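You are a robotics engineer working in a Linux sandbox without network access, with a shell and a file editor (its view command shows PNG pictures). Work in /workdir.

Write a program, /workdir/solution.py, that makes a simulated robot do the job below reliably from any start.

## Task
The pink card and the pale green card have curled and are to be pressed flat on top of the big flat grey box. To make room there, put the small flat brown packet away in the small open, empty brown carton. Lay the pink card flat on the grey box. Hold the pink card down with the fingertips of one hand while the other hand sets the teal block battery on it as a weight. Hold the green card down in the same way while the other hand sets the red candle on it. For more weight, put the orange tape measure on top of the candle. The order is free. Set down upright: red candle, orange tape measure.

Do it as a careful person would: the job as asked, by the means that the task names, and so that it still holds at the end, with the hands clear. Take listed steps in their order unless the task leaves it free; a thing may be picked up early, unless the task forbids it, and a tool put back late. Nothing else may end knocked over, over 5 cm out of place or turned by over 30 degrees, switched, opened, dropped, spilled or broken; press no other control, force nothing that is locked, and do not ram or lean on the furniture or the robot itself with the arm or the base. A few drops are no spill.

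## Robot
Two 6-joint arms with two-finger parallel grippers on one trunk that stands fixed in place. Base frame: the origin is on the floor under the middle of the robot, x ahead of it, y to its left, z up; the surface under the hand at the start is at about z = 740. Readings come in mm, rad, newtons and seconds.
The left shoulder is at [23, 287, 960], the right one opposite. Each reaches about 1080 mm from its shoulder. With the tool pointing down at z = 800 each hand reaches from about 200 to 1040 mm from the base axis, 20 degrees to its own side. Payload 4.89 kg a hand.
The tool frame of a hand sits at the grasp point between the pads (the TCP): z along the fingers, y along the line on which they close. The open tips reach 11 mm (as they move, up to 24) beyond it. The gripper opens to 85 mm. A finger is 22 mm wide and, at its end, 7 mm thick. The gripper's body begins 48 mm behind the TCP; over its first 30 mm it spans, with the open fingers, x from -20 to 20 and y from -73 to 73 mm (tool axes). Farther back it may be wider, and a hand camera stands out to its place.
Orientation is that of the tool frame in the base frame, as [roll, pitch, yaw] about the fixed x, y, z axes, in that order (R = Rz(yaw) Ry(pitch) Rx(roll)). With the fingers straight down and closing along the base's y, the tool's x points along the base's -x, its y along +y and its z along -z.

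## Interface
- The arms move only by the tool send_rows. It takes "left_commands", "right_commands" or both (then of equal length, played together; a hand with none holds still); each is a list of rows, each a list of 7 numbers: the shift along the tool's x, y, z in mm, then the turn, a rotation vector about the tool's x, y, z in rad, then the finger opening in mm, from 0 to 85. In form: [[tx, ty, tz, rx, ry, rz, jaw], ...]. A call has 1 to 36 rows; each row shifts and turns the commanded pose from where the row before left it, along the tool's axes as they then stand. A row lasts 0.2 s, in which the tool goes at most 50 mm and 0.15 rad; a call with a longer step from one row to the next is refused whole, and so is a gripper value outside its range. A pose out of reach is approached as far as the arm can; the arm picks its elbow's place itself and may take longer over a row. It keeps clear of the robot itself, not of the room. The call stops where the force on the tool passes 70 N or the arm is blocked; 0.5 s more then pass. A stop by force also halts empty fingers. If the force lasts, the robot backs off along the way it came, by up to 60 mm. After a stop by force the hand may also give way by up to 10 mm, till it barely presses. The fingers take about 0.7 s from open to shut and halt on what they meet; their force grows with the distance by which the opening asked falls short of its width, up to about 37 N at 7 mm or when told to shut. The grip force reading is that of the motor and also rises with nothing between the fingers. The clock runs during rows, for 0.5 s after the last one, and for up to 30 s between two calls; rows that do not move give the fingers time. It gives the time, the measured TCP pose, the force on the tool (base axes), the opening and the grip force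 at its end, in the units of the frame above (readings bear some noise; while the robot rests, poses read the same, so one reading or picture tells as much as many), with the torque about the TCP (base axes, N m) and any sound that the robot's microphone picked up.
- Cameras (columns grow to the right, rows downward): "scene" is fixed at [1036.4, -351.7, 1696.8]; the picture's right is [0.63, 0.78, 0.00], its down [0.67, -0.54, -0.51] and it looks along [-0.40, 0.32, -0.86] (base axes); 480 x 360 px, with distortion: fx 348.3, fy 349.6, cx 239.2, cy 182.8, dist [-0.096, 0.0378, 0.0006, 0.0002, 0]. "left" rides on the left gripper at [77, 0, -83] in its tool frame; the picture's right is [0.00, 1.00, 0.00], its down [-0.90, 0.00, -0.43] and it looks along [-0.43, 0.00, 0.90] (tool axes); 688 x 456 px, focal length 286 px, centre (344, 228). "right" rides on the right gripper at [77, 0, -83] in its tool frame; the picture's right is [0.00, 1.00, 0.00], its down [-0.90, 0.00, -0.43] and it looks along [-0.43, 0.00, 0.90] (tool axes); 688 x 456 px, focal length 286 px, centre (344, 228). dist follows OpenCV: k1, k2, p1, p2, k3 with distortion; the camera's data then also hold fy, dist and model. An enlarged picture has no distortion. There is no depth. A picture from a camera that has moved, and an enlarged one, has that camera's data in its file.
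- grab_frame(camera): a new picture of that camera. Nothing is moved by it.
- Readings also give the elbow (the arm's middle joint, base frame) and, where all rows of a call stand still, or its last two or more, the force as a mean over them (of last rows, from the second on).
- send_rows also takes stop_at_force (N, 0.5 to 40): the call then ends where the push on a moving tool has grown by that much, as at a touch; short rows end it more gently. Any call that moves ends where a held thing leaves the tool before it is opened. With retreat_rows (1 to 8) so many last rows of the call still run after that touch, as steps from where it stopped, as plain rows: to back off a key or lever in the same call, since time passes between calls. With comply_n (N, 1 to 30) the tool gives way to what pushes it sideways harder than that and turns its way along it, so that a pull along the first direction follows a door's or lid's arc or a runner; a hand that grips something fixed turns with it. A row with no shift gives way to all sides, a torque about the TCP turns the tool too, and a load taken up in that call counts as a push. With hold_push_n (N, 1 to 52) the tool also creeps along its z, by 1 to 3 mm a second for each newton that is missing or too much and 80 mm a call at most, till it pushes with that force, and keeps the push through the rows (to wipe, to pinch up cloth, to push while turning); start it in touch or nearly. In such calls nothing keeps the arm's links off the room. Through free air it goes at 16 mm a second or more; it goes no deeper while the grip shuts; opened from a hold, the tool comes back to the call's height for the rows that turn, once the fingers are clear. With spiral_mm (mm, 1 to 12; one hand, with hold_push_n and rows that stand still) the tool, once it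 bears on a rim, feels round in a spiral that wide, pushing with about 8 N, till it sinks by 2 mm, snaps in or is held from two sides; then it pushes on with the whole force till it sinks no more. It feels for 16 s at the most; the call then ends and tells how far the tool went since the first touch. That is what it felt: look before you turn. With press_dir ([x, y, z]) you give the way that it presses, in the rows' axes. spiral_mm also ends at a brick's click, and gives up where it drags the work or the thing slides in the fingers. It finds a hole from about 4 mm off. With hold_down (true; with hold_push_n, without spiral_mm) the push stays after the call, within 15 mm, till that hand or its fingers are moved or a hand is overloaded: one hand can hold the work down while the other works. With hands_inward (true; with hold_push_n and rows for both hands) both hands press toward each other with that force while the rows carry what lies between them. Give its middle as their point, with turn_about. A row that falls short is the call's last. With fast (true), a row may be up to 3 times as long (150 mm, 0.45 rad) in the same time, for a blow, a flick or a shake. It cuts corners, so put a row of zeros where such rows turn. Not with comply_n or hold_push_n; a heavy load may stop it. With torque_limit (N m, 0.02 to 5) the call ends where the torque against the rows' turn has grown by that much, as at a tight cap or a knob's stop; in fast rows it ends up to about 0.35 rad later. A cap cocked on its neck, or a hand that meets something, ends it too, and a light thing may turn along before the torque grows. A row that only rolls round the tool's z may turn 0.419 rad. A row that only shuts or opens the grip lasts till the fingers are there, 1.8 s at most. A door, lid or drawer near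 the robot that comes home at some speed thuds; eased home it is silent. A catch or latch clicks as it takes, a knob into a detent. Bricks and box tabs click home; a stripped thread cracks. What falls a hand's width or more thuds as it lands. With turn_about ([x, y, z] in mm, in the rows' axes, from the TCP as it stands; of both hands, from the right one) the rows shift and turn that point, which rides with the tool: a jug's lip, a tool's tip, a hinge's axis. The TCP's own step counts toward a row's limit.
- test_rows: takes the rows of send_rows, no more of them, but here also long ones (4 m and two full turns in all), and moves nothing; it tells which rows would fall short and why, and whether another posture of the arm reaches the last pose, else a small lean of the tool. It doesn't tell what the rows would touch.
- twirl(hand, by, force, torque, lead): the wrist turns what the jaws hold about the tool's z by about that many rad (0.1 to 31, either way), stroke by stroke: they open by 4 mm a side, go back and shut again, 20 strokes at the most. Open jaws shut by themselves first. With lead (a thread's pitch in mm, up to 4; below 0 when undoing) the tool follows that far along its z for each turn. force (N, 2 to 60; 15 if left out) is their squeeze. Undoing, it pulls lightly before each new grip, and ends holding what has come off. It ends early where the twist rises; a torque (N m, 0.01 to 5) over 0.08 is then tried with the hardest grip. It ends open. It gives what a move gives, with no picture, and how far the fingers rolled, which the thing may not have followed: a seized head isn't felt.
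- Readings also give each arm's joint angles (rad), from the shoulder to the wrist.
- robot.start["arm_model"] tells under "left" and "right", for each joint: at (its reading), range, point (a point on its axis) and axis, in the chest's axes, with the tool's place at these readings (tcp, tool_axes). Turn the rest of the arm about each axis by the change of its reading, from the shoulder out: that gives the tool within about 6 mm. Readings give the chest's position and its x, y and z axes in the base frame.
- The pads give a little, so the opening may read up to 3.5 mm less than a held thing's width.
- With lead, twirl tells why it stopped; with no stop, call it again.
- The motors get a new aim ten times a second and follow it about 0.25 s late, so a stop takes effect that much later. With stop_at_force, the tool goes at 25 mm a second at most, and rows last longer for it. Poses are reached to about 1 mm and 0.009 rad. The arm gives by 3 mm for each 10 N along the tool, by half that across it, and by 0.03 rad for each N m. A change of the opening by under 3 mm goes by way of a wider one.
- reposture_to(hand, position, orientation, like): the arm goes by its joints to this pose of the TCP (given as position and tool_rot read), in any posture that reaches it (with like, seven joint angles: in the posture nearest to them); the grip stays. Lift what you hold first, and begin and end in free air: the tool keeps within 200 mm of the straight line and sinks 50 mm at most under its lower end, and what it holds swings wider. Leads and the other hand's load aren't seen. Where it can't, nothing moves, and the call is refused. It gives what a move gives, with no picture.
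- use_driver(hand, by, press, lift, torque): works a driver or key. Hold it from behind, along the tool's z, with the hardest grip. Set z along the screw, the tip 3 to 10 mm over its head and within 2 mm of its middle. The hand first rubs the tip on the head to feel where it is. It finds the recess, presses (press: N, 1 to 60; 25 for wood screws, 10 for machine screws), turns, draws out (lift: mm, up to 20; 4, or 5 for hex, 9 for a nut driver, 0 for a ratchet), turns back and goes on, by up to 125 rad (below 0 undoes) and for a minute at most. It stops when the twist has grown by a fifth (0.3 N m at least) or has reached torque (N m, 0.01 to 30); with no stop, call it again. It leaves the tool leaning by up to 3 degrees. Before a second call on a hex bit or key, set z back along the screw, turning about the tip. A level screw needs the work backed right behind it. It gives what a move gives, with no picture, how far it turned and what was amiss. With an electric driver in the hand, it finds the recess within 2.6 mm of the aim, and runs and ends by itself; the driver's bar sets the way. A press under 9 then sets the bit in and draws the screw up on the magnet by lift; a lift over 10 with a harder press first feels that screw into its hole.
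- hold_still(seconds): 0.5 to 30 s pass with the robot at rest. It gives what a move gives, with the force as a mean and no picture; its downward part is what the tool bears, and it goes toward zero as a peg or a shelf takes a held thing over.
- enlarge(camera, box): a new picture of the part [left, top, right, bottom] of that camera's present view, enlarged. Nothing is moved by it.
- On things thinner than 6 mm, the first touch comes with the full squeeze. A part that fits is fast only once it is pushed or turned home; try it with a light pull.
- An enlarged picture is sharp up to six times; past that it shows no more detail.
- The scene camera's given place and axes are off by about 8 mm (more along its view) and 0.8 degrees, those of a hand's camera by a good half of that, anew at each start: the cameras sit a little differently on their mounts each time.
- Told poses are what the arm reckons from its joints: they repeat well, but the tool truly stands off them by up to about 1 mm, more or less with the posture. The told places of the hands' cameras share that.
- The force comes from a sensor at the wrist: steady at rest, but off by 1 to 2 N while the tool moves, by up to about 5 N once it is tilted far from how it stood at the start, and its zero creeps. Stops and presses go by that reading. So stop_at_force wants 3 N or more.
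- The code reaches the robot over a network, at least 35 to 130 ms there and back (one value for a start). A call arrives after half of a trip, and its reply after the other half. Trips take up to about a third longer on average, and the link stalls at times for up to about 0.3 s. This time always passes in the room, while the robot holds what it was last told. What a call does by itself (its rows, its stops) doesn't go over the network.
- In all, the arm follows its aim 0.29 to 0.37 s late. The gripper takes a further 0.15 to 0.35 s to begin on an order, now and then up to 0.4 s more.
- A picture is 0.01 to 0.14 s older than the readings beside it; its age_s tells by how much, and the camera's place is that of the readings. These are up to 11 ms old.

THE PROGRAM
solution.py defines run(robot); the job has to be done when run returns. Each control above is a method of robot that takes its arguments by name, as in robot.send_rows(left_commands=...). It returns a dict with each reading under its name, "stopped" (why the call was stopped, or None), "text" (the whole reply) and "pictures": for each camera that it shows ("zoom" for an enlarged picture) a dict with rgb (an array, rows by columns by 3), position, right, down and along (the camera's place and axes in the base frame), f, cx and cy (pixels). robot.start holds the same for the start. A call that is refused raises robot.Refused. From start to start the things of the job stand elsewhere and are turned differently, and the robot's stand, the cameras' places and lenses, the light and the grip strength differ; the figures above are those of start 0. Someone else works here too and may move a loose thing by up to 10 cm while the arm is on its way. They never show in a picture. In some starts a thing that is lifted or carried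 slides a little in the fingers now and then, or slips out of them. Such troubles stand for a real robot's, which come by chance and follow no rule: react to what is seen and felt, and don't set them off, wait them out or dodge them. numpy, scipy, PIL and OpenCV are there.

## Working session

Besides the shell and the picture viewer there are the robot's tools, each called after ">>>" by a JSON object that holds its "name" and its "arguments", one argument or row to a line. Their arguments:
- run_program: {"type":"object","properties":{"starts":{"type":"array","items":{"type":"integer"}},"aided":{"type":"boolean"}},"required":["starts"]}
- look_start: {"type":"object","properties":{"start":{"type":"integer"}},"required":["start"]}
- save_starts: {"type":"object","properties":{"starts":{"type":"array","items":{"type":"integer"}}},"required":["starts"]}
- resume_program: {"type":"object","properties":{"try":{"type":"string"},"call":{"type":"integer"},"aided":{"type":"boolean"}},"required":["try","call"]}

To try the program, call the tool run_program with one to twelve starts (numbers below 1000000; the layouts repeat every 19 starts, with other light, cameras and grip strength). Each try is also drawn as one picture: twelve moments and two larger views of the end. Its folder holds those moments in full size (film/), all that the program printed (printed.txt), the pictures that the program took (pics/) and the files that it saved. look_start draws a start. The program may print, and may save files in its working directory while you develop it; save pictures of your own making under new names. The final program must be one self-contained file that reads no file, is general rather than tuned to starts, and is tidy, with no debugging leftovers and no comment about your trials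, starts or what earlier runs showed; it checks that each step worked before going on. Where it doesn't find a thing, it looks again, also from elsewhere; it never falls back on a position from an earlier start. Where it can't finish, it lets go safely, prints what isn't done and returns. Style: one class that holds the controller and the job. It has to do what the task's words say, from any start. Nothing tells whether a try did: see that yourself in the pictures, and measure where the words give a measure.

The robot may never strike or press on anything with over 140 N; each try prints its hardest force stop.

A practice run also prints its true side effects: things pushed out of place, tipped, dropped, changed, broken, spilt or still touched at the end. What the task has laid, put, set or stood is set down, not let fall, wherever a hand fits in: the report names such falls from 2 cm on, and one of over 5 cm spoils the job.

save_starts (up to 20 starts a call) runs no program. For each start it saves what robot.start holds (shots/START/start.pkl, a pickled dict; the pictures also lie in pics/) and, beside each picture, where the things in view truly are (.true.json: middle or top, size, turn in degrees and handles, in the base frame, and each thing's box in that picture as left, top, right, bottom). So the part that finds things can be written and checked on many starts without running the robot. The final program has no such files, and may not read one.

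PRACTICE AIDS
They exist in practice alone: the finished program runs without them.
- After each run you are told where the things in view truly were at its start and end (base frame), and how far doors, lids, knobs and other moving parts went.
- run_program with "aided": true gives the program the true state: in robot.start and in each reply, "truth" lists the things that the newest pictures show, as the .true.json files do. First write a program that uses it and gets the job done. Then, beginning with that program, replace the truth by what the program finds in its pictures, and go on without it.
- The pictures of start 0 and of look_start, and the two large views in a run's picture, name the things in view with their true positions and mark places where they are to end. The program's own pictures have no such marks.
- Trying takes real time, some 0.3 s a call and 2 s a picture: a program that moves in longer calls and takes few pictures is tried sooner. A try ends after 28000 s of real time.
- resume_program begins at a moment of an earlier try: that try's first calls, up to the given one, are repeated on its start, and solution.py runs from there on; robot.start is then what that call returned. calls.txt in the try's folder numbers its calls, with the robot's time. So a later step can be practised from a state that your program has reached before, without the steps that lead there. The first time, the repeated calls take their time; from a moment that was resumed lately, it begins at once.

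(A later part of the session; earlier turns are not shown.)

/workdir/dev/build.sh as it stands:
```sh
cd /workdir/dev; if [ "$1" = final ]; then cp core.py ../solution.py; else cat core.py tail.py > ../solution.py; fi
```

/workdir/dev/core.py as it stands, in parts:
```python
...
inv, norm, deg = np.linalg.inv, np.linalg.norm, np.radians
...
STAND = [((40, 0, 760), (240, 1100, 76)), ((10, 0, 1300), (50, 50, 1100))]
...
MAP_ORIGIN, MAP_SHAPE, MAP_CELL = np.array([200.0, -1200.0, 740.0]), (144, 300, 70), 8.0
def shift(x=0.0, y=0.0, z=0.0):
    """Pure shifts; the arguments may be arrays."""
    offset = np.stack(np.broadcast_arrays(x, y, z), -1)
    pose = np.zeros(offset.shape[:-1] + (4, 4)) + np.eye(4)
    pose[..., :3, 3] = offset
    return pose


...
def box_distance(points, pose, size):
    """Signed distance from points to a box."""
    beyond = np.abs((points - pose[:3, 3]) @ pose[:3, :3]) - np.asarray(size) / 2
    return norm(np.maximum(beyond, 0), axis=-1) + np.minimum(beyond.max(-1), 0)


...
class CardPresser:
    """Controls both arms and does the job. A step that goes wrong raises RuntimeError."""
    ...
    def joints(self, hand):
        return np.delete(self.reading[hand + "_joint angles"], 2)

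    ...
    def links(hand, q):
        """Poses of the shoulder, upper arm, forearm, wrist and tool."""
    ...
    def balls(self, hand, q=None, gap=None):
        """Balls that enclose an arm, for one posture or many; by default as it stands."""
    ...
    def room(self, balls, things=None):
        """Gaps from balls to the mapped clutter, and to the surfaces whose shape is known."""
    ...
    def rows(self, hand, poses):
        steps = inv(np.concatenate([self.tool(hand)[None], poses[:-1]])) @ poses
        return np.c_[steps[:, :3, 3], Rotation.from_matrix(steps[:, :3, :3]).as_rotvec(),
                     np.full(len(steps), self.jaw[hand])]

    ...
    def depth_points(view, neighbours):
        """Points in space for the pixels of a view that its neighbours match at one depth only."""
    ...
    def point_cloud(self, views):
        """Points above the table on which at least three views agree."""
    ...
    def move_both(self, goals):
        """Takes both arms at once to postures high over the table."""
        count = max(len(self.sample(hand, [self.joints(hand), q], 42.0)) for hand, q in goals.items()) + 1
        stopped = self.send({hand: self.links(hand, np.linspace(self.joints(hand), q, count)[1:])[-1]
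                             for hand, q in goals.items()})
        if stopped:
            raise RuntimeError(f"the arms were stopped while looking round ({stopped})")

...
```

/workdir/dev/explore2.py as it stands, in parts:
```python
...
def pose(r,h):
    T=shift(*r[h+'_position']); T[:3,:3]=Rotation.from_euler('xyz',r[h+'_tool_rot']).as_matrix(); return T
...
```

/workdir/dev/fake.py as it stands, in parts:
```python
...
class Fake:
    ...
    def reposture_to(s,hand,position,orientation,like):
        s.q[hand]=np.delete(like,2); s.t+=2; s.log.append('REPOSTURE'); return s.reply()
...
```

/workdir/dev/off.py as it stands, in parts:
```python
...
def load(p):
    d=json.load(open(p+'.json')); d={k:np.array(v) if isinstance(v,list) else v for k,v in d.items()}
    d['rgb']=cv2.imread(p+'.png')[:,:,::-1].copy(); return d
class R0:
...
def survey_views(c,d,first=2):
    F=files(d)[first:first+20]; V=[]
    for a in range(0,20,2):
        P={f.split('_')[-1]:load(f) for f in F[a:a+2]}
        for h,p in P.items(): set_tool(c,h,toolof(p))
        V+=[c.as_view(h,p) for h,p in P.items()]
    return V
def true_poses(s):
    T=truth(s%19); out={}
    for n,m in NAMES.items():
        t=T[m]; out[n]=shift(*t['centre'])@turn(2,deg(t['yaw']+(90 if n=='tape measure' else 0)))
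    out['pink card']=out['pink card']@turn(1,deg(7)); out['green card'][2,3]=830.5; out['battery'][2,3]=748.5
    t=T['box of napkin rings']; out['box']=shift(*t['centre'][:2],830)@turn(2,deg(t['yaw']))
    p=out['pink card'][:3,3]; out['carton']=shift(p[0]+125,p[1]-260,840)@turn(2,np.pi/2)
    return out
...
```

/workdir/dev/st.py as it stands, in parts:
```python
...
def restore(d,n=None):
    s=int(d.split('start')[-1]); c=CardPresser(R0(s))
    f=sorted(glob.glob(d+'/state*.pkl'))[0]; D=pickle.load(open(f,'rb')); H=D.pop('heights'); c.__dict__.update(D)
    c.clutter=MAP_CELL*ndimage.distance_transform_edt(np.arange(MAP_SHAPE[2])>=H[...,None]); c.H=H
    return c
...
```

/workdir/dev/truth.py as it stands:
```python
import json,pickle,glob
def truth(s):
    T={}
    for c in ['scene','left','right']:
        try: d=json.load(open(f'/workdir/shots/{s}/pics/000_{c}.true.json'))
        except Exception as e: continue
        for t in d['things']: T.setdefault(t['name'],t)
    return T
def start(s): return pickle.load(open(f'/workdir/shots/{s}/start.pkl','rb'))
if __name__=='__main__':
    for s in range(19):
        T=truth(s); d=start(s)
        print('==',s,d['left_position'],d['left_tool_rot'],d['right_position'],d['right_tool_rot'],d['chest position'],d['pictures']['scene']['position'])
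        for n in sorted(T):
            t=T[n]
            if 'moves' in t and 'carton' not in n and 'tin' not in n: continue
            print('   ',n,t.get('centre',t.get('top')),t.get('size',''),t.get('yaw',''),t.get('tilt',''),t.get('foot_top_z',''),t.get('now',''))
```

```bash
cd /workdir && sed -n '/weight_card candle/,$p' runs/006_start11/log.txt | grep -v 'make_way\|=watch\|=settle' | cut -c1-215 | head -70
```

```text
 188.5 #108  weight_card candle
 188.5 #108   take candle .
 204.4 #111    =travel left <[744.1, 322.7, 865.5] y60 z[0.3, 0.53, -0.79]> gap 84.8 F[-2.7, 0.5, 2.3] q[ 0.15  0.99  0.85 -1.02 -2.17  1.11]
 204.4 #113     =track candle True <[789.6, 405.3, 775.0] y0 z[0.0, 0.0, 1.0]> TRUE [798.0, 420.0, 775.0] y-43.0 t0 [0.96,0.33]
 205.8 #116     =track candle True <[810.0, 444.0, 775.0] y0 z[0.0, 0.0, 1.0]> TRUE [811.0, 445.0, 775.0] y-43.0 t0 [0.96,0.48]
 207.2 #119     =track candle True <[810.2, 444.0, 775.0] y0 z[0.0, 0.0, 1.0]> TRUE [811.0, 445.0, 775.0] y-43.0 t0 [0.95,0.49]
 217.5 #121    =travel left <[782.4, 428.0, 874.8] y-150 z[0.33, 0.19, -0.92]> gap 84.8 F[-1.6, 0.3, 1.4] q[-0.15  0.92  0.86 -0.99 -1.71 -2.79]
 217.5 #123     =track candle True <[810.5, 445.3, 775.0] y0 z[0.0, 0.0, 1.0]> TRUE [811.0, 445.0, 775.0] y-43.0 t0 [0.96,0.49]
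 223.8 #126    =set_jaw 45.00 left <[808.6, 446.3, 806.4] y-150 z[0.33, 0.2, -0.92]> gap 59.5 F[-1.4, -0.3, 1.3]
 225.5 #127   find green card
 230.9 #128     =travel right <[822.5, 47.7, 942.9] y0 z[0.42, -0.0, -0.91]> gap 85.0 F[0.4, -0.5, 0.6] q[ 0.45  0.88  0.96  2.24  1.76 -2.73]
 230.9 #129    =track green card True <[929.3, 47.4, 830.5] y86 z[0.0, 0.0, 1.0]> TRUE [930.0, 49.0, 830.0] y-94.0 t90 [0.91]
 234.1 #130   =travel right <[887.0, -0.6, 903.7] y6 z[0.86, 0.1, -0.5]> gap 0.0 F[0.9, -1.4, 2.2] q[ 0.39  1.02  1.22  3.26  1.81 -3.  ]
 234.1 #132    =track green card True <[929.6, 47.4, 830.5] y86 z[0.0, 0.0, 1.0]> TRUE [930.0, 49.0, 830.0] y-94.0 t90 [0.91]
 237.7 #135       stop: stopped in row 11 (right hand): the force on the tool changed by as much as was asked; the commanded pose now lies on the row's line, as far along as the tool got | []
 240.4 #135    =touch_down -1.30 right <[887.2, 0.6, 851.4] y6 z[0.86, 0.09, -0.5]> gap 0.0 F[0.7, -0.8, 3.3]
 242.3 #136   =hold_down right <[887.0, 0.6, 850.9] y6 z[0.86, 0.09, -0.49]> gap 0.0 F[0.7, -1.4, 7.5]
 242.3 #136   carry left . . A
 242.3 #136     !! travel RuntimeError('no clear way for the left arm') 
 243.8 #137 work_on candle . 1
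 243.8 #137  weight_card candle
 243.8 #137   take candle .
 243.8 #137   find green card
 247.6 #138     =travel right <[822.0, 48.2, 943.0] y-0 z[0.42, -0.01, -0.91]> gap 85.0 F[0.5, -0.8, 1.1] q[ 0.45  0.89  0.96  2.24  1.76 -2.72]
 247.6 #139    =track green card True <[929.0, 47.5, 830.5] y86 z[0.0, 0.0, 1.0]> TRUE [930.0, 49.0, 830.0] y-94.0 t90 [0.98]
 250.8 #140   =travel right <[886.6, -0.2, 902.7] y6 z[0.86, 0.1, -0.49]> gap 0.0 F[0.8, -1.2, 2.1] q[ 0.39  1.03  1.22  3.28  1.81 -3.  ]
 250.8 #142    =track green card True <[929.8, 47.6, 830.5] y86 z[0.0, 0.0, 1.0]> TRUE [930.0, 49.0, 830.0] y-94.0 t90 [0.91]
 254.3 #145       stop: stopped in row 10 (right hand): the force on the tool changed by as much as was asked; the commanded pose now lies on the row's line, as far along as the tool got | []
 257.0 #145    =touch_down -1.30 right <[887.1, -0.3, 851.4] y6 z[0.86, 0.09, -0.5]> gap 0.0 F[1.2, -1.4, 3.5]
 258.9 #146   =hold_down right <[887.0, -0.3, 851.0] y6 z[0.86, 0.1, -0.5]> gap 0.0 F[0.6, -1.6, 5.9]
 258.9 #146   carry left . . A
 258.9 #146     !! travel RuntimeError('no clear way for the left arm') 
 260.4 #147 work_on candle . 2
 260.4 #147  put_back left
 260.4 #147   carry left . .
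 261.3 #148    =travel left <[808.6, 446.0, 860.7] y-150 z[0.33, 0.19, -0.92]> gap 59.5 F[-2.8, -0.1, -1.7] q[-0.17  1.01  0.72 -1.03 -1.71 -2.82]
 264.7 #151      stop: stopped in row 12 (left hand): the force on the tool changed by as much as was asked; the commanded pose now lies on the row's line, as far along as the tool got | []
 267.8 #151   =touch_down -0.20 left <[808.4, 446.7, 806.2] y-150 z[0.34, 0.2, -0.92]> gap 59.5 F[-2.4, 0.3, 1.8]
 269.1 #152   =set_jaw 70.86 left <[808.4, 446.8, 806.4] y-150 z[0.33, 0.19, -0.92]> gap 70.7 F[-1.8, 0.5, 1.6]
 271.2 #153  find candle
 281.9 #156    =travel left <[812.5, 395.6, 1038.8] y90 z[0.01, -0.0, -1.0]> gap 84.8 F[-0.5, -0.2, -0.3] q[-0.15  0.62  1.01  1.64  1.57 -1.72]
 281.9 #157   =track candle True <[809.8, 447.6, 774.8] y-0 z[-0.01, -0.0, 1.0]> TRUE [809.0, 446.0, 775.0] y-43.0 t0 [0.95]
 281.9 #157  weight_card candle
 281.9 #157   take candle .
 292.9 #160    =travel left <[784.6, 427.2, 874.5] y-140 z[0.31, 0.24, -0.92]> gap 72.0 F[-2.0, -0.2, 0.7] q[-0.13  0.95  0.81 -1.03 -1.77 -2.61]
 292.9 #162     =track candle True <[808.1, 446.9, 774.8] y-0 z[-0.01, -0.0, 1.0]> TRUE [809.0, 446.0, 775.0] y-43.0 t0 [0.96]
 294.0 #164      stop: stopped in row 16 (left hand): the arm was blocked (forearm on something outside); the commanded pose is now the measured one | []
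 299.9 #165    =set_jaw 71.36 left <[812.8, 445.9, 828.6] y-140 z[0.32, 0.25, -0.92]> gap 72.0 F[-2.2, -0.2, 0.4]
 301.2 #166    !! take RuntimeError('the candle was not gripped (stopped in row 16 (left hand): the arm was blocked (forearm on something outside); the commanded pose is now the measured one)') 
 301.2 #166 work_on candle . 3
 301.2 #166  look_round
 313.6 #169   =travel left <[504.1, 162.4, 1289.2] y-180 z[-0.26, 0.01, -0.96]> gap 72.0 F[-0.3, 0.0, -1.8] q[0.23 0.26 0.84 0.84 1.51 0.23]
 321.3 #170   =travel right <[505.9, -277.7, 1289.9] y-180 z[-0.26, -0.0, -0.97]> gap 0.0 F[0.1, 0.5, -0.8] q[0.02 0.14 0.98 0.86 1.57 0.01]
 341.5 #200  understand 20v
 341.5 #200  =understand green card<[930.7, 49.4, 830.5] y86 z[0.0, 0.0, 1.0]> tape measure<[571.2, -163.8, 774.0] y66 z[0.0, 0.0, 1.0]> battery<[832.0, 169.8, 838.5] y62 z[0.0, 0.0, 1.0]> pink card<[820.9, 158.5, 8
 341.5 #200  weight_card candle
 341.5 #200   take candle .
 369.0 #203    =travel left <[777.0, 419.3, 870.8] y-140 z[0.38, 0.32, -0.87]> gap 72.0 F[-2.6, -0.3, 1.2] q[-0.09  0.88  0.96 -0.85 -1.86 -2.6 ]
 369.0 #205     =track candle True <[809.5, 446.4, 775.0] y0 z[0.0, 0.0, 1.0]> TRUE [809.0, 446.0, 775.0] y-43.0 t0 [0.97,0.93]
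 374.0 #208       stop: stopped in row 1 (left hand): the arm was blocked (forearm on something outside); the commanded pose is now the measured one | []
 375.4 #208    =set_jaw 45.00 left <[810.7, 440.6, 813.8] y-140 z[0.4, 0.32, -0.86]> gap 59.2 F[-3.7, -0.4, 0.6]
 377.0 #209   find green card
 382.4 #210     =travel right <[823.4, 49.0, 942.5] y-0 z[0.42, -0.0, -0.91]> gap 85.0 F[0.7, -0.9, 1.1] q[ 0.45  0.89  0.95  2.24  1.76 -2.72]
 382.4 #211    =track green card True <[929.2, 47.6, 830.5] y86 z[0.0, 0.0, 1.0]> TRUE [930.0, 49.0, 830.0] y-94.0 t90 [0.99]
 396.2 #213   =travel right <[890.4, -7.3, 903.8] y36 z[0.7, 0.51, -0.5]> gap 0.0 F[1.3, -2.1, 3.1] q[0.23 0.99 1.28 3.29 1.23 2.93]
 396.2 #215    =track green card True <[930.7, 48.0, 830.5] y86 z[0.0, 0.0, 1.0]> TRUE [930.0, 49.0, 830.0] y-94.0 t90 [0.95]
 399.8 #218       stop: stopped in row 10 (right hand): the force on the tool changed by as much as was asked; the commanded pose now lies on the row's line, as far along as the tool got | []
 402.4 #218    =touch_down -1.20 right <[891.5, -6.4, 851.5] y36 z[0.7, 0.52, -0.5]> gap 0.0 F[1.3, -2.4, 4.3]
 404.6 #219   =hold_down right <[891.4, -6.3, 851.2] y37 z[0.7, 0.51, -0.5]> gap 0.0 F[0.8, -1.9, 7.1]
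 404.6 #219   carry left . . A
```

```bash
cd /workdir && sed -n '/404.6 #219   carry/,$p' runs/006_start11/log.txt | grep -v 'make_way\|=watch\|=settle' | cut -c1-200 | head -24; grep '=understand' runs/006_start11/log.txt | cut -c1-700; grep -n "^164 \|^208 " runs/006_start11/texts.txt | cut -c1-480; sed -n '/top_candle/,$p' runs/006_start5/log.txt | grep -v 'make_way\|=watch\|=settle' | cut -c1-200 | head -40
```

```text
 404.6 #219   carry left . . A
 404.6 #219     !! travel RuntimeError('no clear way for the left arm') 
 406.2 #220 work_on pink card . 1
 406.2 #220  put_back left
 406.2 #220   carry left . .
 407.2 #221    =travel left <[811.1, 440.5, 869.0] y-140 z[0.4, 0.32, -0.86]> gap 59.2 F[-2.6, -0.6, -0.6] q[-0.12  0.96  0.83 -0.89 -1.85 -2.63]
 414.1 #224   =touch_down None left <[812.7, 441.4, 813.9] y-140 z[0.41, 0.32, -0.85]> gap 59.2 F[-2.4, -0.4, 0.5]
 415.5 #226     stop: stopped in row 12 (left hand): the force on the tool changed by as much as was asked; the commanded pose now lies on the row's line, as far along as the tool got | []
 420.0 #227   =set_jaw 85.00 left <[809.3, 439.5, 813.8] y-140 z[0.4, 0.32, -0.86]> gap 85.0 F[-2.2, -0.4, 1.5]
 421.7 #228  find pink card
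 424.1 #229    =travel right <[767.0, 65.6, 947.7] y60 z[0.21, 0.37, -0.91]> gap 85.0 F[0.8, -1.8, 1.9] q[0.37 0.76 1.16 2.27 1.3  2.51]
 424.1 #230   =track pink card True <[823.1, 156.3, 834.8] y59 z[0.01, 0.02, 1.0]> TRUE [823.0, 158.0, 831.0] y59.0 t0 [0.99]
 424.1 #230  lay_card
 424.1 #230   find pink card
 425.1 #231     =travel right <[769.7, 63.1, 946.6] y60 z[0.21, 0.37, -0.91]> gap 85.0 F[0.5, -1.7, 1.6] q[0.36 0.76 1.16 2.27 1.3  2.51]
 425.1 #232    =track pink card True <[823.4, 156.2, 834.6] y59 z[0.01, 0.02, 1.0]> TRUE [823.0, 158.0, 831.0] y59.0 t0 [0.99]
 430.6 #233    =travel right <[781.4, 133.2, 952.3] y-150 z[0.61, 0.35, -0.71]> gap 85.0 F[0.8, -2.2, 2.1] q[ 0.5   0.84  1.25  2.87  1.56 -0.02]
 430.6 #234   =track pink card True <[823.1, 157.9, 832.2] y58 z[-0.01, 0.02, 1.0]> TRUE [823.0, 158.0, 831.0] y59.0 t0 [0.96,0.96]
 430.6 #234   take pink card . .
 430.6 #234    !! take RuntimeError('there is no clear way to move the pink card') 
 430.6 #234 work_on candle . 4
 430.6 #234  find candle
 435.7 #235    =travel right <[808.0, 224.2, 924.6] y90 z[0.0, 0.71, -0.71]> gap 85.0 F[0.7, -2.5, 2.6] q[0.41 1.19 0.54 2.11 0.87 2.12]
 435.7 #236   =track candle True <[813.4, 438.4, 774.8] y-0 z[0.01, 0.0, 1.0]> TRUE [813.0, 441.0, 775.0] y-43.0 t0 [0.94]
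  20.8 #33  =understand green card<[929.9, 50.5, 830.5] y86 z[0.0, 0.0, 1.0]> tape measure<[572.1, -163.9, 774.0] y69 z[0.0, 0.0, 1.0]> packet<[820.1, 127.3, 839.0] y-93 z[0.0, 0.0, 1.0]> battery<[419.6, 360.6, 748.5] y91 z[0.0, 0.0, 1.0]> pink card<[435.9, -100.4, 854.4] y-0 z[0.08, -0.04, 1.0]> candle<[769.8, 366.5, 775.0] y0 z[0.0, 0.0, 1.0]> box<[873.4, 123.1, 830.0] y176 z[0.0, 0.0, 1.0]> carton<[562.0, -362.0, 840.0] y90 z[0.0, 0.0, 1.0]>
 341.5 #200  =understand green card<[930.7, 49.4, 830.5] y86 z[0.0, 0.0, 1.0]> tape measure<[571.2, -163.8, 774.0] y66 z[0.0, 0.0, 1.0]> battery<[832.0, 169.8, 838.5] y62 z[0.0, 0.0, 1.0]> pink card<[820.9, 158.5, 835.5] y59 z[-0.13, 0.05, 0.99]> candle<[810.0, 446.2, 775.0] y0 z[0.0, 0.0, 1.0]> box<[874.2, 122.0, 830.0] y176 z[0.0, 0.0, 1.0]> carton<[562.0, -358.0, 840.0] y90 z[0.0, 0.0, 1.0]>
 537.1 #302  =understand green card<[929.6, 50.3, 830.5] y-94 z[0.0, 0.0, 1.0]> tape measure<[572.3, -164.0, 774.0] y70 z[0.0, 0.0, 1.0]> battery<[831.7, 170.6, 838.5] y-121 z[0.0, 0.0, 1.0]> pink card<[820.2, 158.0, 833.3] y60 z[-0.11, 0.03, 0.99]> candle<[823.6, 434.6, 775.0] y0 z[0.0, 0.0, 1.0]> box<[873.2, 123.0, 830.0] y176 z[0.0, 0.0, 1.0]> carton<[562.0, -360.0, 840.0] y90 z[0.0, 0.0, 1.0]>
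106:164 send_rows {'stop_at_force': 7} time: 298.9 left_position: [812.7, 445.9, 828.5] left_tool_rot: [-3.126, 0.413, -2.435] left_force: [-2.7, 0.0, 0.3] left_moment: [-0.07, -0.33, -0.12] left_finger_gap: 72.0 left_finger_force: 0.0 left_joint angles: [-0.148, 1.072, 0.0, 0.702, -1.005, -1.772, -2.623] left_elbow: [430.1, 468.1, 1164.0] right_position: [887.9, 0.1, 871.1] right_tool_rot: [-3.14, -1.049, 0.106] right_force: [0.7, -1.4, 1.8] right_moment: [0.02, 0.2, 0.18] r
128:208 send_rows {} time: 375.4 left_position: [810.7, 440.6, 813.8] left_tool_rot: [-3.129, 0.543, -2.443] left_force: [-3.7, -0.4, 0.6] left_mean force: [-3.01, -0.26, 1.68] left_moment: [-0.08, -0.34, -0.14] left_finger_gap: 59.2 left_finger_force: 32.9 left_joint angles: [-0.119, 1.004, 0.0, 0.885, -0.782, -1.847, -2.632] left_elbow: [416.9, 456.0, 1189.0] right_position: [675.9, -267.6, 1299.4] right_tool_rot: [3.14, 0.176, -2.707] right_force: [0.2, -1.1, 0.9] right_me
 246.3 #132  top_candle
 246.3 #132   take tape measure .
 248.3 #133    =travel right <[767.8, -288.2, 879.0] y-171 z[0.13, 0.02, -0.99]> gap 84.7 F[0.5, 0.2, 0.3] q[-0.01  0.6   1.52  2.25  1.54 -0.17]
 248.3 #135     =track tape measure True <[779.8, -285.3, 774.0] y-92 z[0.0, 0.0, 1.0]> TRUE [780.0, -284.0, 774.0] y-173.0 t0 [0.83]
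 255.2 #138    =set_jaw 45.00 right <[779.7, -285.1, 802.4] y178 z[0.13, -0.01, -0.99]> gap 64.3 F[0.3, 0.0, 0.8]
 256.7 #139    =set_jaw 85.00 right <[779.4, -284.8, 801.5] y178 z[0.13, -0.01, -0.99]> gap 85.0 F[-0.2, 0.4, -0.6]
 258.2 #140    !! take RuntimeError('the tape measure was not gripped (the fingers closed on something else)') 
 258.2 #140 work_on tape measure . 1
 258.2 #140  find tape measure
 261.9 #141    =travel right <[779.5, -235.6, 921.4] y-90 z[0.01, 0.0, -1.0]> gap 85.0 F[-0.2, 0.6, 0.5] q[ 0.07  0.66  1.26  1.92  1.57 -1.5 ]
 261.9 #142   =track tape measure True <[778.9, -285.7, 774.0] y-82 z[0.0, 0.0, 1.0]> TRUE [780.0, -285.0, 774.0] y-173.0 t0 [0.88]
 261.9 #142  top_candle
 261.9 #142   take tape measure .
 266.0 #143    =travel right <[757.8, -287.8, 876.2] y-172 z[0.25, 0.03, -0.97]> gap 76.3 F[0.6, 0.2, -0.1] q[-0.02  0.56  1.66  2.48  1.53 -0.15]
 266.0 #145     =track tape measure True <[779.4, -286.4, 774.0] y-94 z[0.0, 0.0, 1.0]> TRUE [780.0, -285.0, 774.0] y-173.0 t0 [0.81]
 273.2 #148    =set_jaw 45.00 right <[777.6, -286.9, 802.1] y176 z[0.26, -0.02, -0.97]> gap 64.8 F[0.8, 0.6, 0.3]
 274.5 #149    =set_jaw 75.62 right <[777.5, -286.8, 802.1] y176 z[0.26, -0.02, -0.97]> gap 75.6 F[1.1, 0.2, -0.6]
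 276.0 #150    !! take RuntimeError('the tape measure was not gripped (the fingers closed on something else)') 
 276.0 #150 work_on tape measure . 2
 276.0 #150  find tape measure
 279.7 #151    =travel right <[779.5, -235.9, 920.4] y-90 z[0.0, -0.0, -1.0]> gap 85.0 F[-0.3, -0.1, 0.4] q[ 0.07  0.66  1.25  1.92  1.57 -1.5 ]
 279.7 #152   =track tape measure True <[779.5, -287.9, 774.0] y-80 z[0.0, 0.0, 1.0]> TRUE [779.0, -287.0, 774.0] y-174.0 t0 [0.87]
 279.7 #152  top_candle
 279.7 #152   take tape measure .
 283.5 #153    =travel right <[769.4, -290.3, 879.7] y-170 z[0.12, 0.02, -0.99]> gap 71.3 F[0.2, 0.1, 0.6] q[-0.01  0.61  1.51  2.24  1.55 -0.19]
 283.5 #155     =track tape measure True <[777.6, -288.6, 774.0] y-84 z[0.0, 0.0, 1.0]> TRUE [779.0, -287.0, 774.0] y-174.0 t0 [0.82]
 290.1 #158    =set_jaw 45.00 right <[776.4, -288.8, 803.4] y-175 z[0.13, 0.02, -0.99]> gap 60.0 F[0.5, 0.5, 0.6]
 291.9 #159   carry right . .
 294.2 #160    =travel right <[771.1, -122.5, 1008.9] y-168 z[0.13, 0.03, -0.99]> gap 60.0 F[0.1, 0.2, -1.6] q[0.22 0.61 1.16 1.9  1.57 0.01]
 299.7 #161      =travel left <[698.1, 7.8, 1137.4] y120 z[0.35, -0.61, -0.71]> gap 84.7 F[0.6, -0.6, -0.9] q[ 0.23  0.33  1.52  2.45  1.03 -0.65]
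 299.7 #163     =check_grasp <[774.7, -121.6, 980.3] y-78 z[-0.01, 0.0, 1.0]> TRUE [774.0, -122.0, 980.0] y-168.0 t0 [0.74,0.95]
 299.7 #163     =track candle True <[772.2, -123.7, 865.9] y27 z[-0.0, 0.0, 1.0]> TRUE [772.0, -123.0, 866.0] y-102.0 t0 [0.96,0.86]
 303.1 #166      stop: stopped in row 11 (right hand): the force on the tool changed by as much as was asked; the commanded pose now lies on the row's line, as far along as the tool got | []
 305.9 #166   =touch_down 0.75 right <[767.9, -124.4, 964.6] y-168 z[0.13, 0.02, -0.99]> gap 60.0 F[0.4, 0.0, -1.4]
 307.2 #167   =set_jaw 71.36 right <[767.9, -124.4, 964.7] y-168 z[0.13, 0.02, -0.99]> gap 71.5 F[0.4, 0.2, 0.3]
 309.4 #170   =track tape measure True <[770.3, -125.0, 934.8] y-78 z[-0.0, 0.0, 1.0]> TRUE [771.0, -124.0, 935.0] y-168.0 t0 [0.94,0.91]
 309.4 #170 inspect
 321.6 #173   =travel right <[808.3, -108.5, 1044.0] y60 z[-0.0, -0.01, -1.0]> gap 85.0 F[-0.1, 0.1, 0.2] q[0.23 0.82 0.66 1.47 1.58 2.33]
 321.6 #175  =track green card True <[760.2, -123.3, 830.5] y-3 z[0.0, 0.0, 1.0]> TRUE [760.0, -124.0, 830.0] y177.0 t90 [0.56,0.86]
 321.6 #175  =track pink card True <[812.4, -9.7, 830.5] y-3 z[0.0, 0.0, 1.0]> TRUE [813.0, -9.0, 831.0] y-2.0 t0 [0.92,0.95]
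```

```bash
cd /workdir/dev && cat > t4.py <<'EOF'
from st import *
d='/workdir/runs/006_start11'
c=restore(d); V=survey_views(c,d)
raw=[]
for view in V:
    same=sorted([v for v in V if v is not view and v['hand']==view['hand']],key=lambda v:norm(v['pose'][:3,3]-view['pose'][:3,3]))
    raw.append(c.depth_points(view,same[:4]))
P=c.point_cloud(V); R=np.vstack(raw)
im=np.full((456,1376,3),255,np.uint8)
for Q,col in ((R,(170,170,170)),(P,(0,0,0))):
    Q=Q[(np.abs(Q[:,0]-600)<110)&(np.abs(Q[:,1]-560)<220)&(Q[:,2]>950)&(Q[:,2]<1170)]
    im[(440-(Q[:,2]-950)*2).astype(int),((Q[:,1]-340)*2).astype(int)]=col
    im[(440-(Q[:,2]-950)*2).astype(int),(900+(Q[:,0]-490)*2).astype(int)]=col
for q,col in (([-0.148,1.072,0.702,-1.005,-1.772,-2.623],(0,0,255)),([-0.119,1.004,0.885,-0.782,-1.847,-2.632],(255,0,0))):
    b=c.balls('left',np.array(q),85.); cl=c.room(b)[0]; print(b[12:22].round(),cl[12:22])
    for x in b[12:22]:
        if 540<x[0]<680: cv2.circle(im,(int((x[1]-340)*2),int(440-(x[2]-950)*2)),int(x[3]*2),col,1); cv2.circle(im,(int(900+(x[0]-490)*2),int(440-(x[2]-950)*2)),int(x[3]*2),col,1)
for z in (1000,1050,1100): cv2.putText(im,str(z),(0,440-(z-950)*2),0,.4,(0,0,255))
W=sorted(V,key=lambda v:norm(v['pose'][:2,3]-(450,400)))
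cv2.imwrite('a.png',np.vstack([im,np.hstack([W[0]['rgb'],W[3]['rgb']])[:,:,::-1]]))
EOF
python3 t4.py
```

```text
[[ 430.  468. 1163.   60.]
 [ 484.  476. 1152.   45.]
 [ 539.  484. 1141.   45.]
 [ 593.  492. 1129.   45.]
 [ 647.  500. 1118.   45.]
 [ 701.  509. 1107.   45.]
 [ 756.  517. 1095.   45.]
 [ 807.  544. 1084.   46.]
 [ 813.  502. 1084.   45.]
 [ 821.  453. 1084.   43.]] [103.84  75.77  43.99  25.61  21.32  26.26  59.45  80.79  72.97  75.85]
[[ 417.  456. 1188.   60.]
 [ 470.  462. 1171.   45.]
 [ 522.  468. 1153.   45.]
 [ 575.  475. 1136.   45.]
 [ 628.  481. 1118.   45.]
 [ 681.  487. 1101.   45.]
 [ 734.  494. 1083.   45.]
 [ 784.  519. 1066.   46.]
 [ 789.  477. 1066.   45.]
 [ 795.  427. 1066.   43.]] [127.8   96.25  59.25  30.96  19.72   9.58  29.43  74.18  73.46  80.51]
```

View /workdir/dev/a.png

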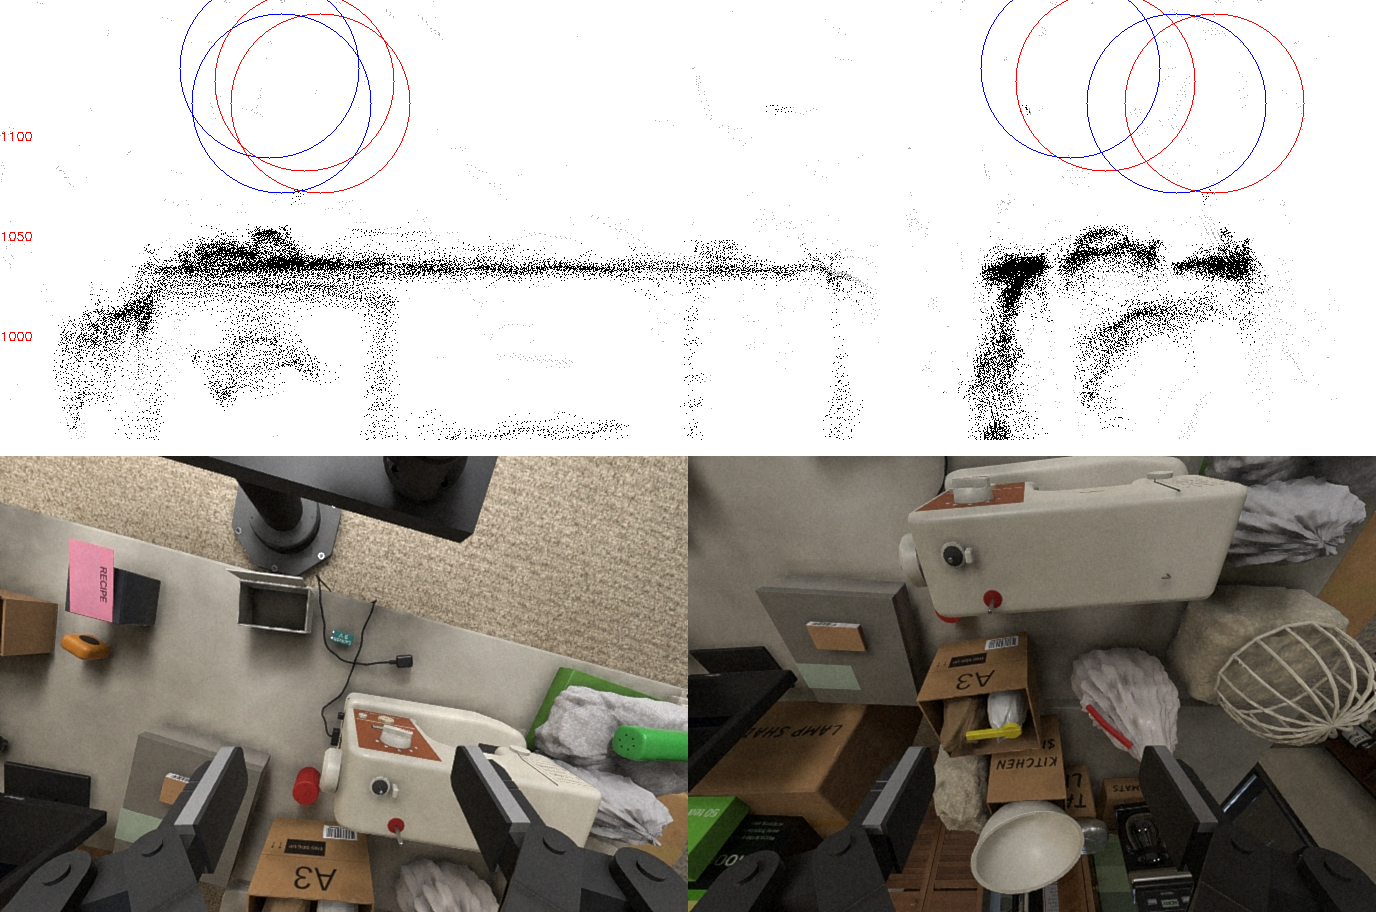

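```bash
cd /workdir/dev && cat > mkraw.py <<'EOF'
from st import *
import os
for d in sys.argv[1:]:
    f='raw_'+d.split('/')[-1]+'.pkl'
    if os.path.exists(f): continue
    c=restore(d); V=survey_views(c,d); raw=[]
    for view in V:
        same=sorted([v for v in V if v is not view and v['hand']==view['hand']],key=lambda v:norm(v['pose'][:3,3]-view['pose'][:3,3]))
        raw.append(c.depth_points(view,same[:4]).astype(np.float32))
    pickle.dump(raw,open(f,'wb'))
EOF
sed -i "s/sorted(glob.glob(d+'\/state\*.pkl'))\[0\]/min(glob.glob(d+'\/state*.pkl'),key=lambda f:int(f.split('state')[-1][:-4]))/" st.py
export OMP_NUM_THREADS=1
python3 mkraw.py ../runs/006_start{1,2,3,4,5} & python3 mkraw.py ../runs/006_start{8,11,13} ../runs/005_start{0,9}; wait
cat > t4.py <<'EOF'
from st import *
for f in sorted(glob.glob('raw_*.pkl')):
    raw=pickle.load(open(f,'rb')); d='../runs/'+f[4:-4]; s=int(d.split('start')[-1]); c=restore(d)
    pin=np.r_[true_poses(s)['pink card'][:2,3]+(207,589),1070]
    n=[int(((norm(r[:,:2]-pin[:2],axis=1)<12)&(np.abs(r[:,2]-1070)<12)).sum()) for r in raw]
    clouds=[]
    for r in raw:
        cells=(r-MAP_ORIGIN)/MAP_CELL; clouds.append(r[((cells>(1,1,5))&(cells<np.subtract(MAP_SHAPE,(1,1,8)))).all(1)])
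    R=np.vstack(clouds); cell=np.round((R-MAP_ORIGIN)/MAP_CELL).astype(int)
    H=ndimage.grey_dilation(c.H,3)[cell[:,0],cell[:,1]].astype(int); up=R[:,2]-(740+8*(H-1))
    R=R[(H>25)&(up>8)&(up<50)]; up=up[(H>25)&(up>8)&(up<50)]
    cnt=sum(cKDTree(cl).query(R,distance_upper_bound=8)[0]<8 for cl in clouds)
    out=[]
    for k in (2,3):
        Q=R[cnt>=k]; Q=Q[(Q[:,0]<pin[0]+420)]; at=norm(Q-pin,axis=1)<18
        out.append('k%d pin %d other cells %d'%(k,at.sum(),len(np.unique(np.round(Q[~at]/24),axis=0))))
    print(f,[x for x in n if x],out)
EOF
python3 t4.py
```

```text
raw_005_start0.pkl [2] ['k2 pin 0 other cells 96', 'k3 pin 0 other cells 26']
raw_005_start9.pkl [] ['k2 pin 0 other cells 99', 'k3 pin 0 other cells 31']
raw_006_start1.pkl [] ['k2 pin 0 other cells 59', 'k3 pin 0 other cells 15']
raw_006_start11.pkl [10, 8, 2] ['k2 pin 18 other cells 80', 'k3 pin 16 other cells 17']
raw_006_start13.pkl [3] ['k2 pin 0 other cells 66', 'k3 pin 0 other cells 21']
raw_006_start2.pkl [15, 7] ['k2 pin 20 other cells 74', 'k3 pin 0 other cells 23']
raw_006_start3.pkl [] ['k2 pin 0 other cells 79', 'k3 pin 0 other cells 9']
raw_006_start4.pkl [1] ['k2 pin 0 other cells 87', 'k3 pin 0 other cells 21']
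raw_006_start5.pkl [26, 9, 2] ['k2 pin 38 other cells 67', 'k3 pin 18 other cells 11']
raw_006_start8.pkl [3, 5, 7] ['k2 pin 17 other cells 59', 'k3 pin 0 other cells 13']
```

```bash
cd /workdir/dev && cat > probe.py <<'EOF'


import pickle
def run(robot):
    c = CardPresser(robot); rng = np.random.default_rng(1); out = []
    c.move_both({'left': np.array([-0.1, -0.1, 1.4, 1.3, 1.57, 0]), 'right': np.array([-1.0, -0.1, 1.2, 1.1, 1.57, 0])})
    for flip in (1, -1):
        if flip < 0:
            q = np.array([-0.1, -0.1, 1.3, 0.6, -1.2, 0]); pose = c.links('left', q)[-1]
            r = robot.reposture_to(hand='left', position=pose[:3, 3].tolist(), like=np.insert(q, 2, 0).tolist(), orientation=Rotation.from_matrix(pose[:3, :3]).as_euler('xyz').tolist())
            c.reading.update(r); print(r['text'][:400])
        for k in range(450):
            g = rng.uniform([-1.4, -0.7, 1.9, -0.4 if flip > 0 else -1.1, 0.3, -3], [0.7, 0.6, 2.85, 3.6 if flip > 0 else 2.5, 2.4, 3]); g[4] *= flip
            Q = c.joints('left') + np.linspace(0, 1, 37)[1:, None] ** 0.7 * (g - c.joints('left'))
            try: t = robot.test_rows(left_commands=c.rows('left', c.links('left', Q)[-1]).tolist())['text']
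            except robot.Refused as ex: t = 'REFUSED ' + str(ex)
            out.append((Q, t))
        pickle.dump((out, c.limits), open('probe.pkl', 'wb'))
    print(out[0][1], out[1][1])
EOF
cat core.py probe.py > ../solution.py
```

```text
(no output)
```

>>> {"name": "run_program", "arguments": {
  "starts": [2],
  "aided": true
}}

```text
start 2: the program ran to its end; ended at 80 s after 902 calls; force stops 0; side effects: none; picture: runs/007_start2/film.png
truly, at the start (base frame, mm): flat packet middle [670.0, 50.0, 839.0], turned -90.0 degrees; small brown carton inside top [610.0, -310.0, 744.0], turned 0.0 degrees; index card middle [485.0, -50.0, 852.0], turned 0.0 degrees; box of napkin rings middle [730.0, 50.0, 785.0], turned 0.0 degrees; teal nine volt battery middle [470.0, 410.0, 748.0], turned -90.0 degrees; green index card middle [792.0, -20.0, 830.0], turned -90.0 degrees; red pillar candle middle [714.0, 233.0, 775.0], turned -158.0 degrees; orange tape measure middle [866.0, -197.0, 774.0], turned 66.0 degrees; small brown carton left flap middle [546.0, -310.0, 885.0], turned to 100.1 degrees (shut 0.0, open 150.0); sewing machine winder spindle middle [640.0, 504.0, 1046.0], turned to -0.0 degrees (shut 0.0, open 360.0); sewing machine hand wheel middle [665.0, 441.0, 980.0], turned to -0.0 degrees (shut 0.0, open 360.0); sewing machine bobbin winder middle [640.0, 512.0, 1043.0], slid to 0.0 (shut 0.0, open 12.0); small brown carton middle [610.0, -310.0, 790.0], turned 0.0 degrees; sewing machine stitch dial middle [587.0, 523.0, 980.0], turned to 0.0 degrees (shut 0.0, open 144.0); computer tower middle [677.0, -562.0, 928.0], turned -89.0 degrees; sewing machine reverse button middle [597.0, 481.0, 875.0], slid to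 -0.0 (shut 0.0, open 3.0)
truly, at the end (base frame, mm): flat packet middle [670.0, 50.0, 839.0], turned -90.0 degrees; index card middle [485.0, -50.0, 852.0], turned 0.0 degrees; box of napkin rings middle [730.0, 50.0, 785.0], turned 0.0 degrees; teal nine volt battery middle [470.0, 410.0, 748.0], turned -90.0 degrees; green index card middle [792.0, -20.0, 830.0], turned -90.0 degrees; red pillar candle middle [714.0, 233.0, 775.0], turned -158.0 degrees; orange tape measure middle [866.0, -197.0, 774.0], turned 66.0 degrees; computer tower eject button middle [469.0, -621.0, 1042.0], slid to -0.0 (shut 0.0, open 3.0); computer tower disc tray middle [526.0, -565.0, 1064.0], slid to 0.0 (shut 0.0, open 140.0); computer tower power button middle [467.0, -566.0, 920.0], slid to -0.0 (shut 0.0, open 3.0)
truly, parts that move: small brown carton left flap turns from 0 (shut) to 150 (open) degrees: 100.1 at the start, 100.1 to 100.1 on the way, 100.1 at the end; sewing machine winder spindle turns from 0 (shut) to 360 (open) degrees: -0 at the start, -0 to -0 on the way, -0 at the end; sewing machine hand wheel turns from 0 (shut) to 360 (open) degrees: -0 at the start, -0 to -0 on the way, -0 at the end; sewing machine bobbin winder slides from 0 (shut) to 12 (open) mm: 0 at the start, 0 to 0 on the way, 0 at the end; sewing machine stitch dial turns from 0 (shut) to 144 (open) degrees: 0 at the start, 0 to 0 on the way, 0 at the end; sewing machine reverse button slides from 0 (shut) to 3 (open) mm: -0 at the start, -0 to -0 on the way, -0 at the end; small white box front flap turns from 0 (shut) to 150 (open) degrees: 92 at the start, 92 to 92 on the way, 92 at the end; sewing machine start and stop button slides from 0 (shut) to 3 (open) mm: -0 at the start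, -0 to -0 on the way, -0 at the end
time: 44.5
left_position: [612.6, 253.0, 1654.8]
left_tool_rot: [-0.375, -0.6, -3.04]
left_force: [1.6, -0.5, 2.9]
left_moment: [0.0, 0.1, -0.07]
left_finger_gap: 85.3
left_finger_force: 0.0
left_joint angles: [-0.103, -0.099, 0.0, 1.299, 0.599, -1.194, 0.002]
left_elbow: [18.0, 408.9, 1383.0]
right_position: [393.4, -689.9, 1319.2]
right_tool_rot: [3.14, 0.0, 2.143]
right_force: [0.3, 1.0, 0.6]
r
every row is in reach left hand would fall short: row 23, 24, 25, 26, 27, 28, 29, 30, 31, 32, 33, 34, 35, 36 (row 23: the arm would meet the robot's body; short by 4.0 mm and 0.017 rad; no clear posture reaches the last pose from here; it does with the tool turned by [-0.349, 0.244, -0.314] rad about the base axes)
```

```bash
cd /workdir/dev && bash build.sh && cat > t6.py <<'EOF'
from off import *
import re,collections
out,lim=pickle.load(open('../runs/007_start2/probe.pkl','rb')); print(lim['left'])
c=CardPresser(R0(2)); OK=[];B=[]; why=collections.Counter()
for Q,t in out:
    m=re.search(r'\(row (\d+): ([^;]*); short by ([\d.]+) mm and ([\d.]+)',t)
    if not m:
        why[t[:30]]+=1
        if t.startswith('every'): OK+=list(Q[10:])
        continue
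    k=int(m[1])-1; why[m[2]]+=1; OK+=list(Q[10:k])
    if 'body' in m[2] and k>0:
        T=c.links('left',Q[k-1:k+1])[-1]; d=norm(T[1,:3,3]-T[0,:3,3]); f=np.clip(1-float(m[3])/d,0,1); B.append(Q[k-1]+f*(Q[k]-Q[k-1]))
print(why); OK=np.array(OK); B=np.array(B); pickle.dump((OK,B),open('self.pkl','wb'))
G=dict(base=range(0,2),sh=range(2,5),up=range(5,10),elb=range(10,12),fore=range(12,19),w1=range(19,22),w2=range(22,24),w3=range(24,27),body=range(27,30),cam=range(30,32),fing=range(32,60))
def gaps(Q):
    b=c.balls('left',Q,85.); D=norm(b[:,:,None,:3]-b[:,None,:,:3],axis=-1)-b[:,:,None,3]-b[:,None,:,3]; r={}
    for a in ('fore','w1','w2','w3','body','cam','fing'):
        for o in ('base','sh','up','elb','fore','w1'):
            if (a,o) in (('fore','up'),('fore','elb'),('fore','fore'),('fore','w1'),('w1','fore'),('w1','w1'),('w2','w1'),('w2','fore'),('w3','w1')): continue
            r[a+'-'+o]=D[:,G[a]][:,:,G[o]].min((1,2))
        for i,(m,z) in enumerate(STAND): r[a+'-stand%d'%i]=(box_distance(b[:,G[a],:3],shift(*m),z)-b[:,G[a],3]).min(1)
    return r
go=[gaps(OK[i:i+2000]) for i in range(0,len(OK),2000)]; go={k:np.concatenate([g[k] for g in go]) for k in go[0]}; gb=gaps(B)
K=list(gb); M=np.array([gb[k]-np.percentile(go[k],0.01) for k in K]); who=M.argmin(0)
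for i,k in enumerate(K):
    if go[k].min()<70: print(k,'okmin %.0f'%go[k].min(),(who==i).sum(),np.percentile(gb[k][who==i],[0,25,50,75,90,100]).round() if (who==i).any() else '')
EOF
python3 t6.py
```

```text
[[-2.97  2.97]
 [-1.66  1.95]
 [ 0.03  2.86]
 [-1.15  4.76]
 [-2.97  2.97]
 [-3.05  3.05]]
Counter({'every row is in reach': 669, "the arm would meet the robot's body": 231})
fore-sh okmin 47 0 
w1-base okmin 41 1 [46. 46. 46. 46. 46. 46.]
w1-sh okmin 35 0 
w1-up okmin 54 1 [53. 53. 53. 53. 53. 53.]
w2-sh okmin 23 3 [23. 23. 23. 24. 24. 24.]
w2-up okmin 24 0 
w3-base okmin 38 1 [38. 38. 38. 38. 38. 38.]
w3-sh okmin 13 1 [14. 14. 14. 14. 14. 14.]
w3-up okmin 15 2 [11. 12. 13. 14. 14. 15.]
w3-fore okmin 31 0 
w3-stand0 okmin 6 0 
body-base okmin 60 4 [58. 60. 62. 63. 63. 63.]
body-sh okmin 18 3 [17. 18. 20. 20. 21. 21.]
body-up okmin 23 1 [23. 23. 23. 23. 23. 23.]
body-fore okmin 22 2 [22. 23. 23. 24. 25. 25.]
body-w1 okmin 41 0 
body-stand0 okmin 7 2 [ 1.  4.  6.  9. 10. 11.]
body-stand1 okmin 26 0 
cam-base okmin 30 3 [18. 22. 27. 31. 33. 34.]
cam-sh okmin 5 2 [ 5.  6.  7.  8.  9. 10.]
cam-up okmin -1 2 [-2.  1.  5.  9. 11. 12.]
cam-fore okmin 11 0 
cam-w1 okmin 6 0 
cam-stand0 okmin 1 1 [10. 10. 10. 10. 10. 10.]
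cam-stand1 okmin 22 0 
fing-base okmin 7 2 [ 7. 10. 12. 15. 16. 17.]
fing-sh okmin 8 7 [ 5.  8. 10. 10. 11. 12.]
fing-up okmin -7 2 [-7. -6. -5. -4. -4. -3.]
fing-elb okmin 57 0 
fing-fore okmin -9 2 [-9. -8. -7. -6. -6. -5.]
fing-w1 okmin 37 0 
fing-stand0 okmin -3 7 [-10.  -1.   1.   1.   2.   2.]
fing-stand1 okmin -18 0 
```

```bash
cd /workdir/dev && cat >> t6.py <<'EOF'
print(len(B))
for i,k in enumerate(K):
    if go[k].min()>=70 and (who==i).any(): print(k,'okmin %.0f'%go[k].min(),(who==i).sum(),np.percentile(gb[k][who==i],[0,25,50,75,90,100]).round())
R=np.array([[-0.986,-0.309,2.525,0.695,0.805,1.721],[0.475,-0.319,2.649,0.681,-1.344,-1.538],[0.038,-0.326,2.393,1.382,1.606,1.573],[-1.271,-0.243,2.508,0.869,0.909,1.67],[-1.295,0.108,2.738,1.363,0.691,1.71]])
g=gaps(R)
for j in range(5): print(sorted([(round(g[k][j]),k) for k in K])[:5])
im=np.full((500,1500,3),255,np.uint8)
for j,(a,b) in enumerate(((1,2),(3,2),(0,2))):
    for Q,col,r in ((OK[::3],(200,200,200),1),(B,(0,0,255),2),(R,(255,0,0),4)):
        for q in Q: cv2.circle(im,(int(500*j+(250+q[a]*300 if a==1 else 120+q[a]*100 if a==3 else 330+q[a]*200)),int(480-(q[b]-1.4)*320)),r,col,-1)
cv2.imwrite('a.png',im)
EOF
python3 t6.py | tail -16
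```

```text
fing-base okmin 7 2 [ 7. 10. 12. 15. 16. 17.]
fing-sh okmin 8 7 [ 5.  8. 10. 10. 11. 12.]
fing-up okmin -7 2 [-7. -6. -5. -4. -4. -3.]
fing-elb okmin 57 0 
fing-fore okmin -9 2 [-9. -8. -7. -6. -6. -5.]
fing-w1 okmin 37 0 
fing-stand0 okmin -3 7 [-10.  -1.   1.   1.   2.   2.]
fing-stand1 okmin -18 0 
231
w1-elb okmin 289 179 [289. 289. 289. 289. 289. 289.]
w2-base okmin 78 3 [84. 84. 85. 86. 86. 87.]
[(30, 'body-sh'), (38, 'fing-sh'), (46, 'w3-sh'), (53, 'body-up'), (68, 'w3-up')]
[(22, 'w3-sh'), (55, 'w3-up'), (65, 'w2-sh'), (77, 'w2-up'), (88, 'body-w1')]
[(27, 'fing-sh'), (70, 'fing-up'), (78, 'body-w1'), (84, 'body-sh'), (90, 'fing-base')]
[(35, 'body-sh'), (38, 'fing-sh'), (60, 'w3-sh'), (63, 'body-up'), (71, 'fing-up')]
[(26, 'body-sh'), (31, 'w3-sh'), (55, 'w2-up'), (56, 'fing-sh'), (56, 'w1-sh')]
```

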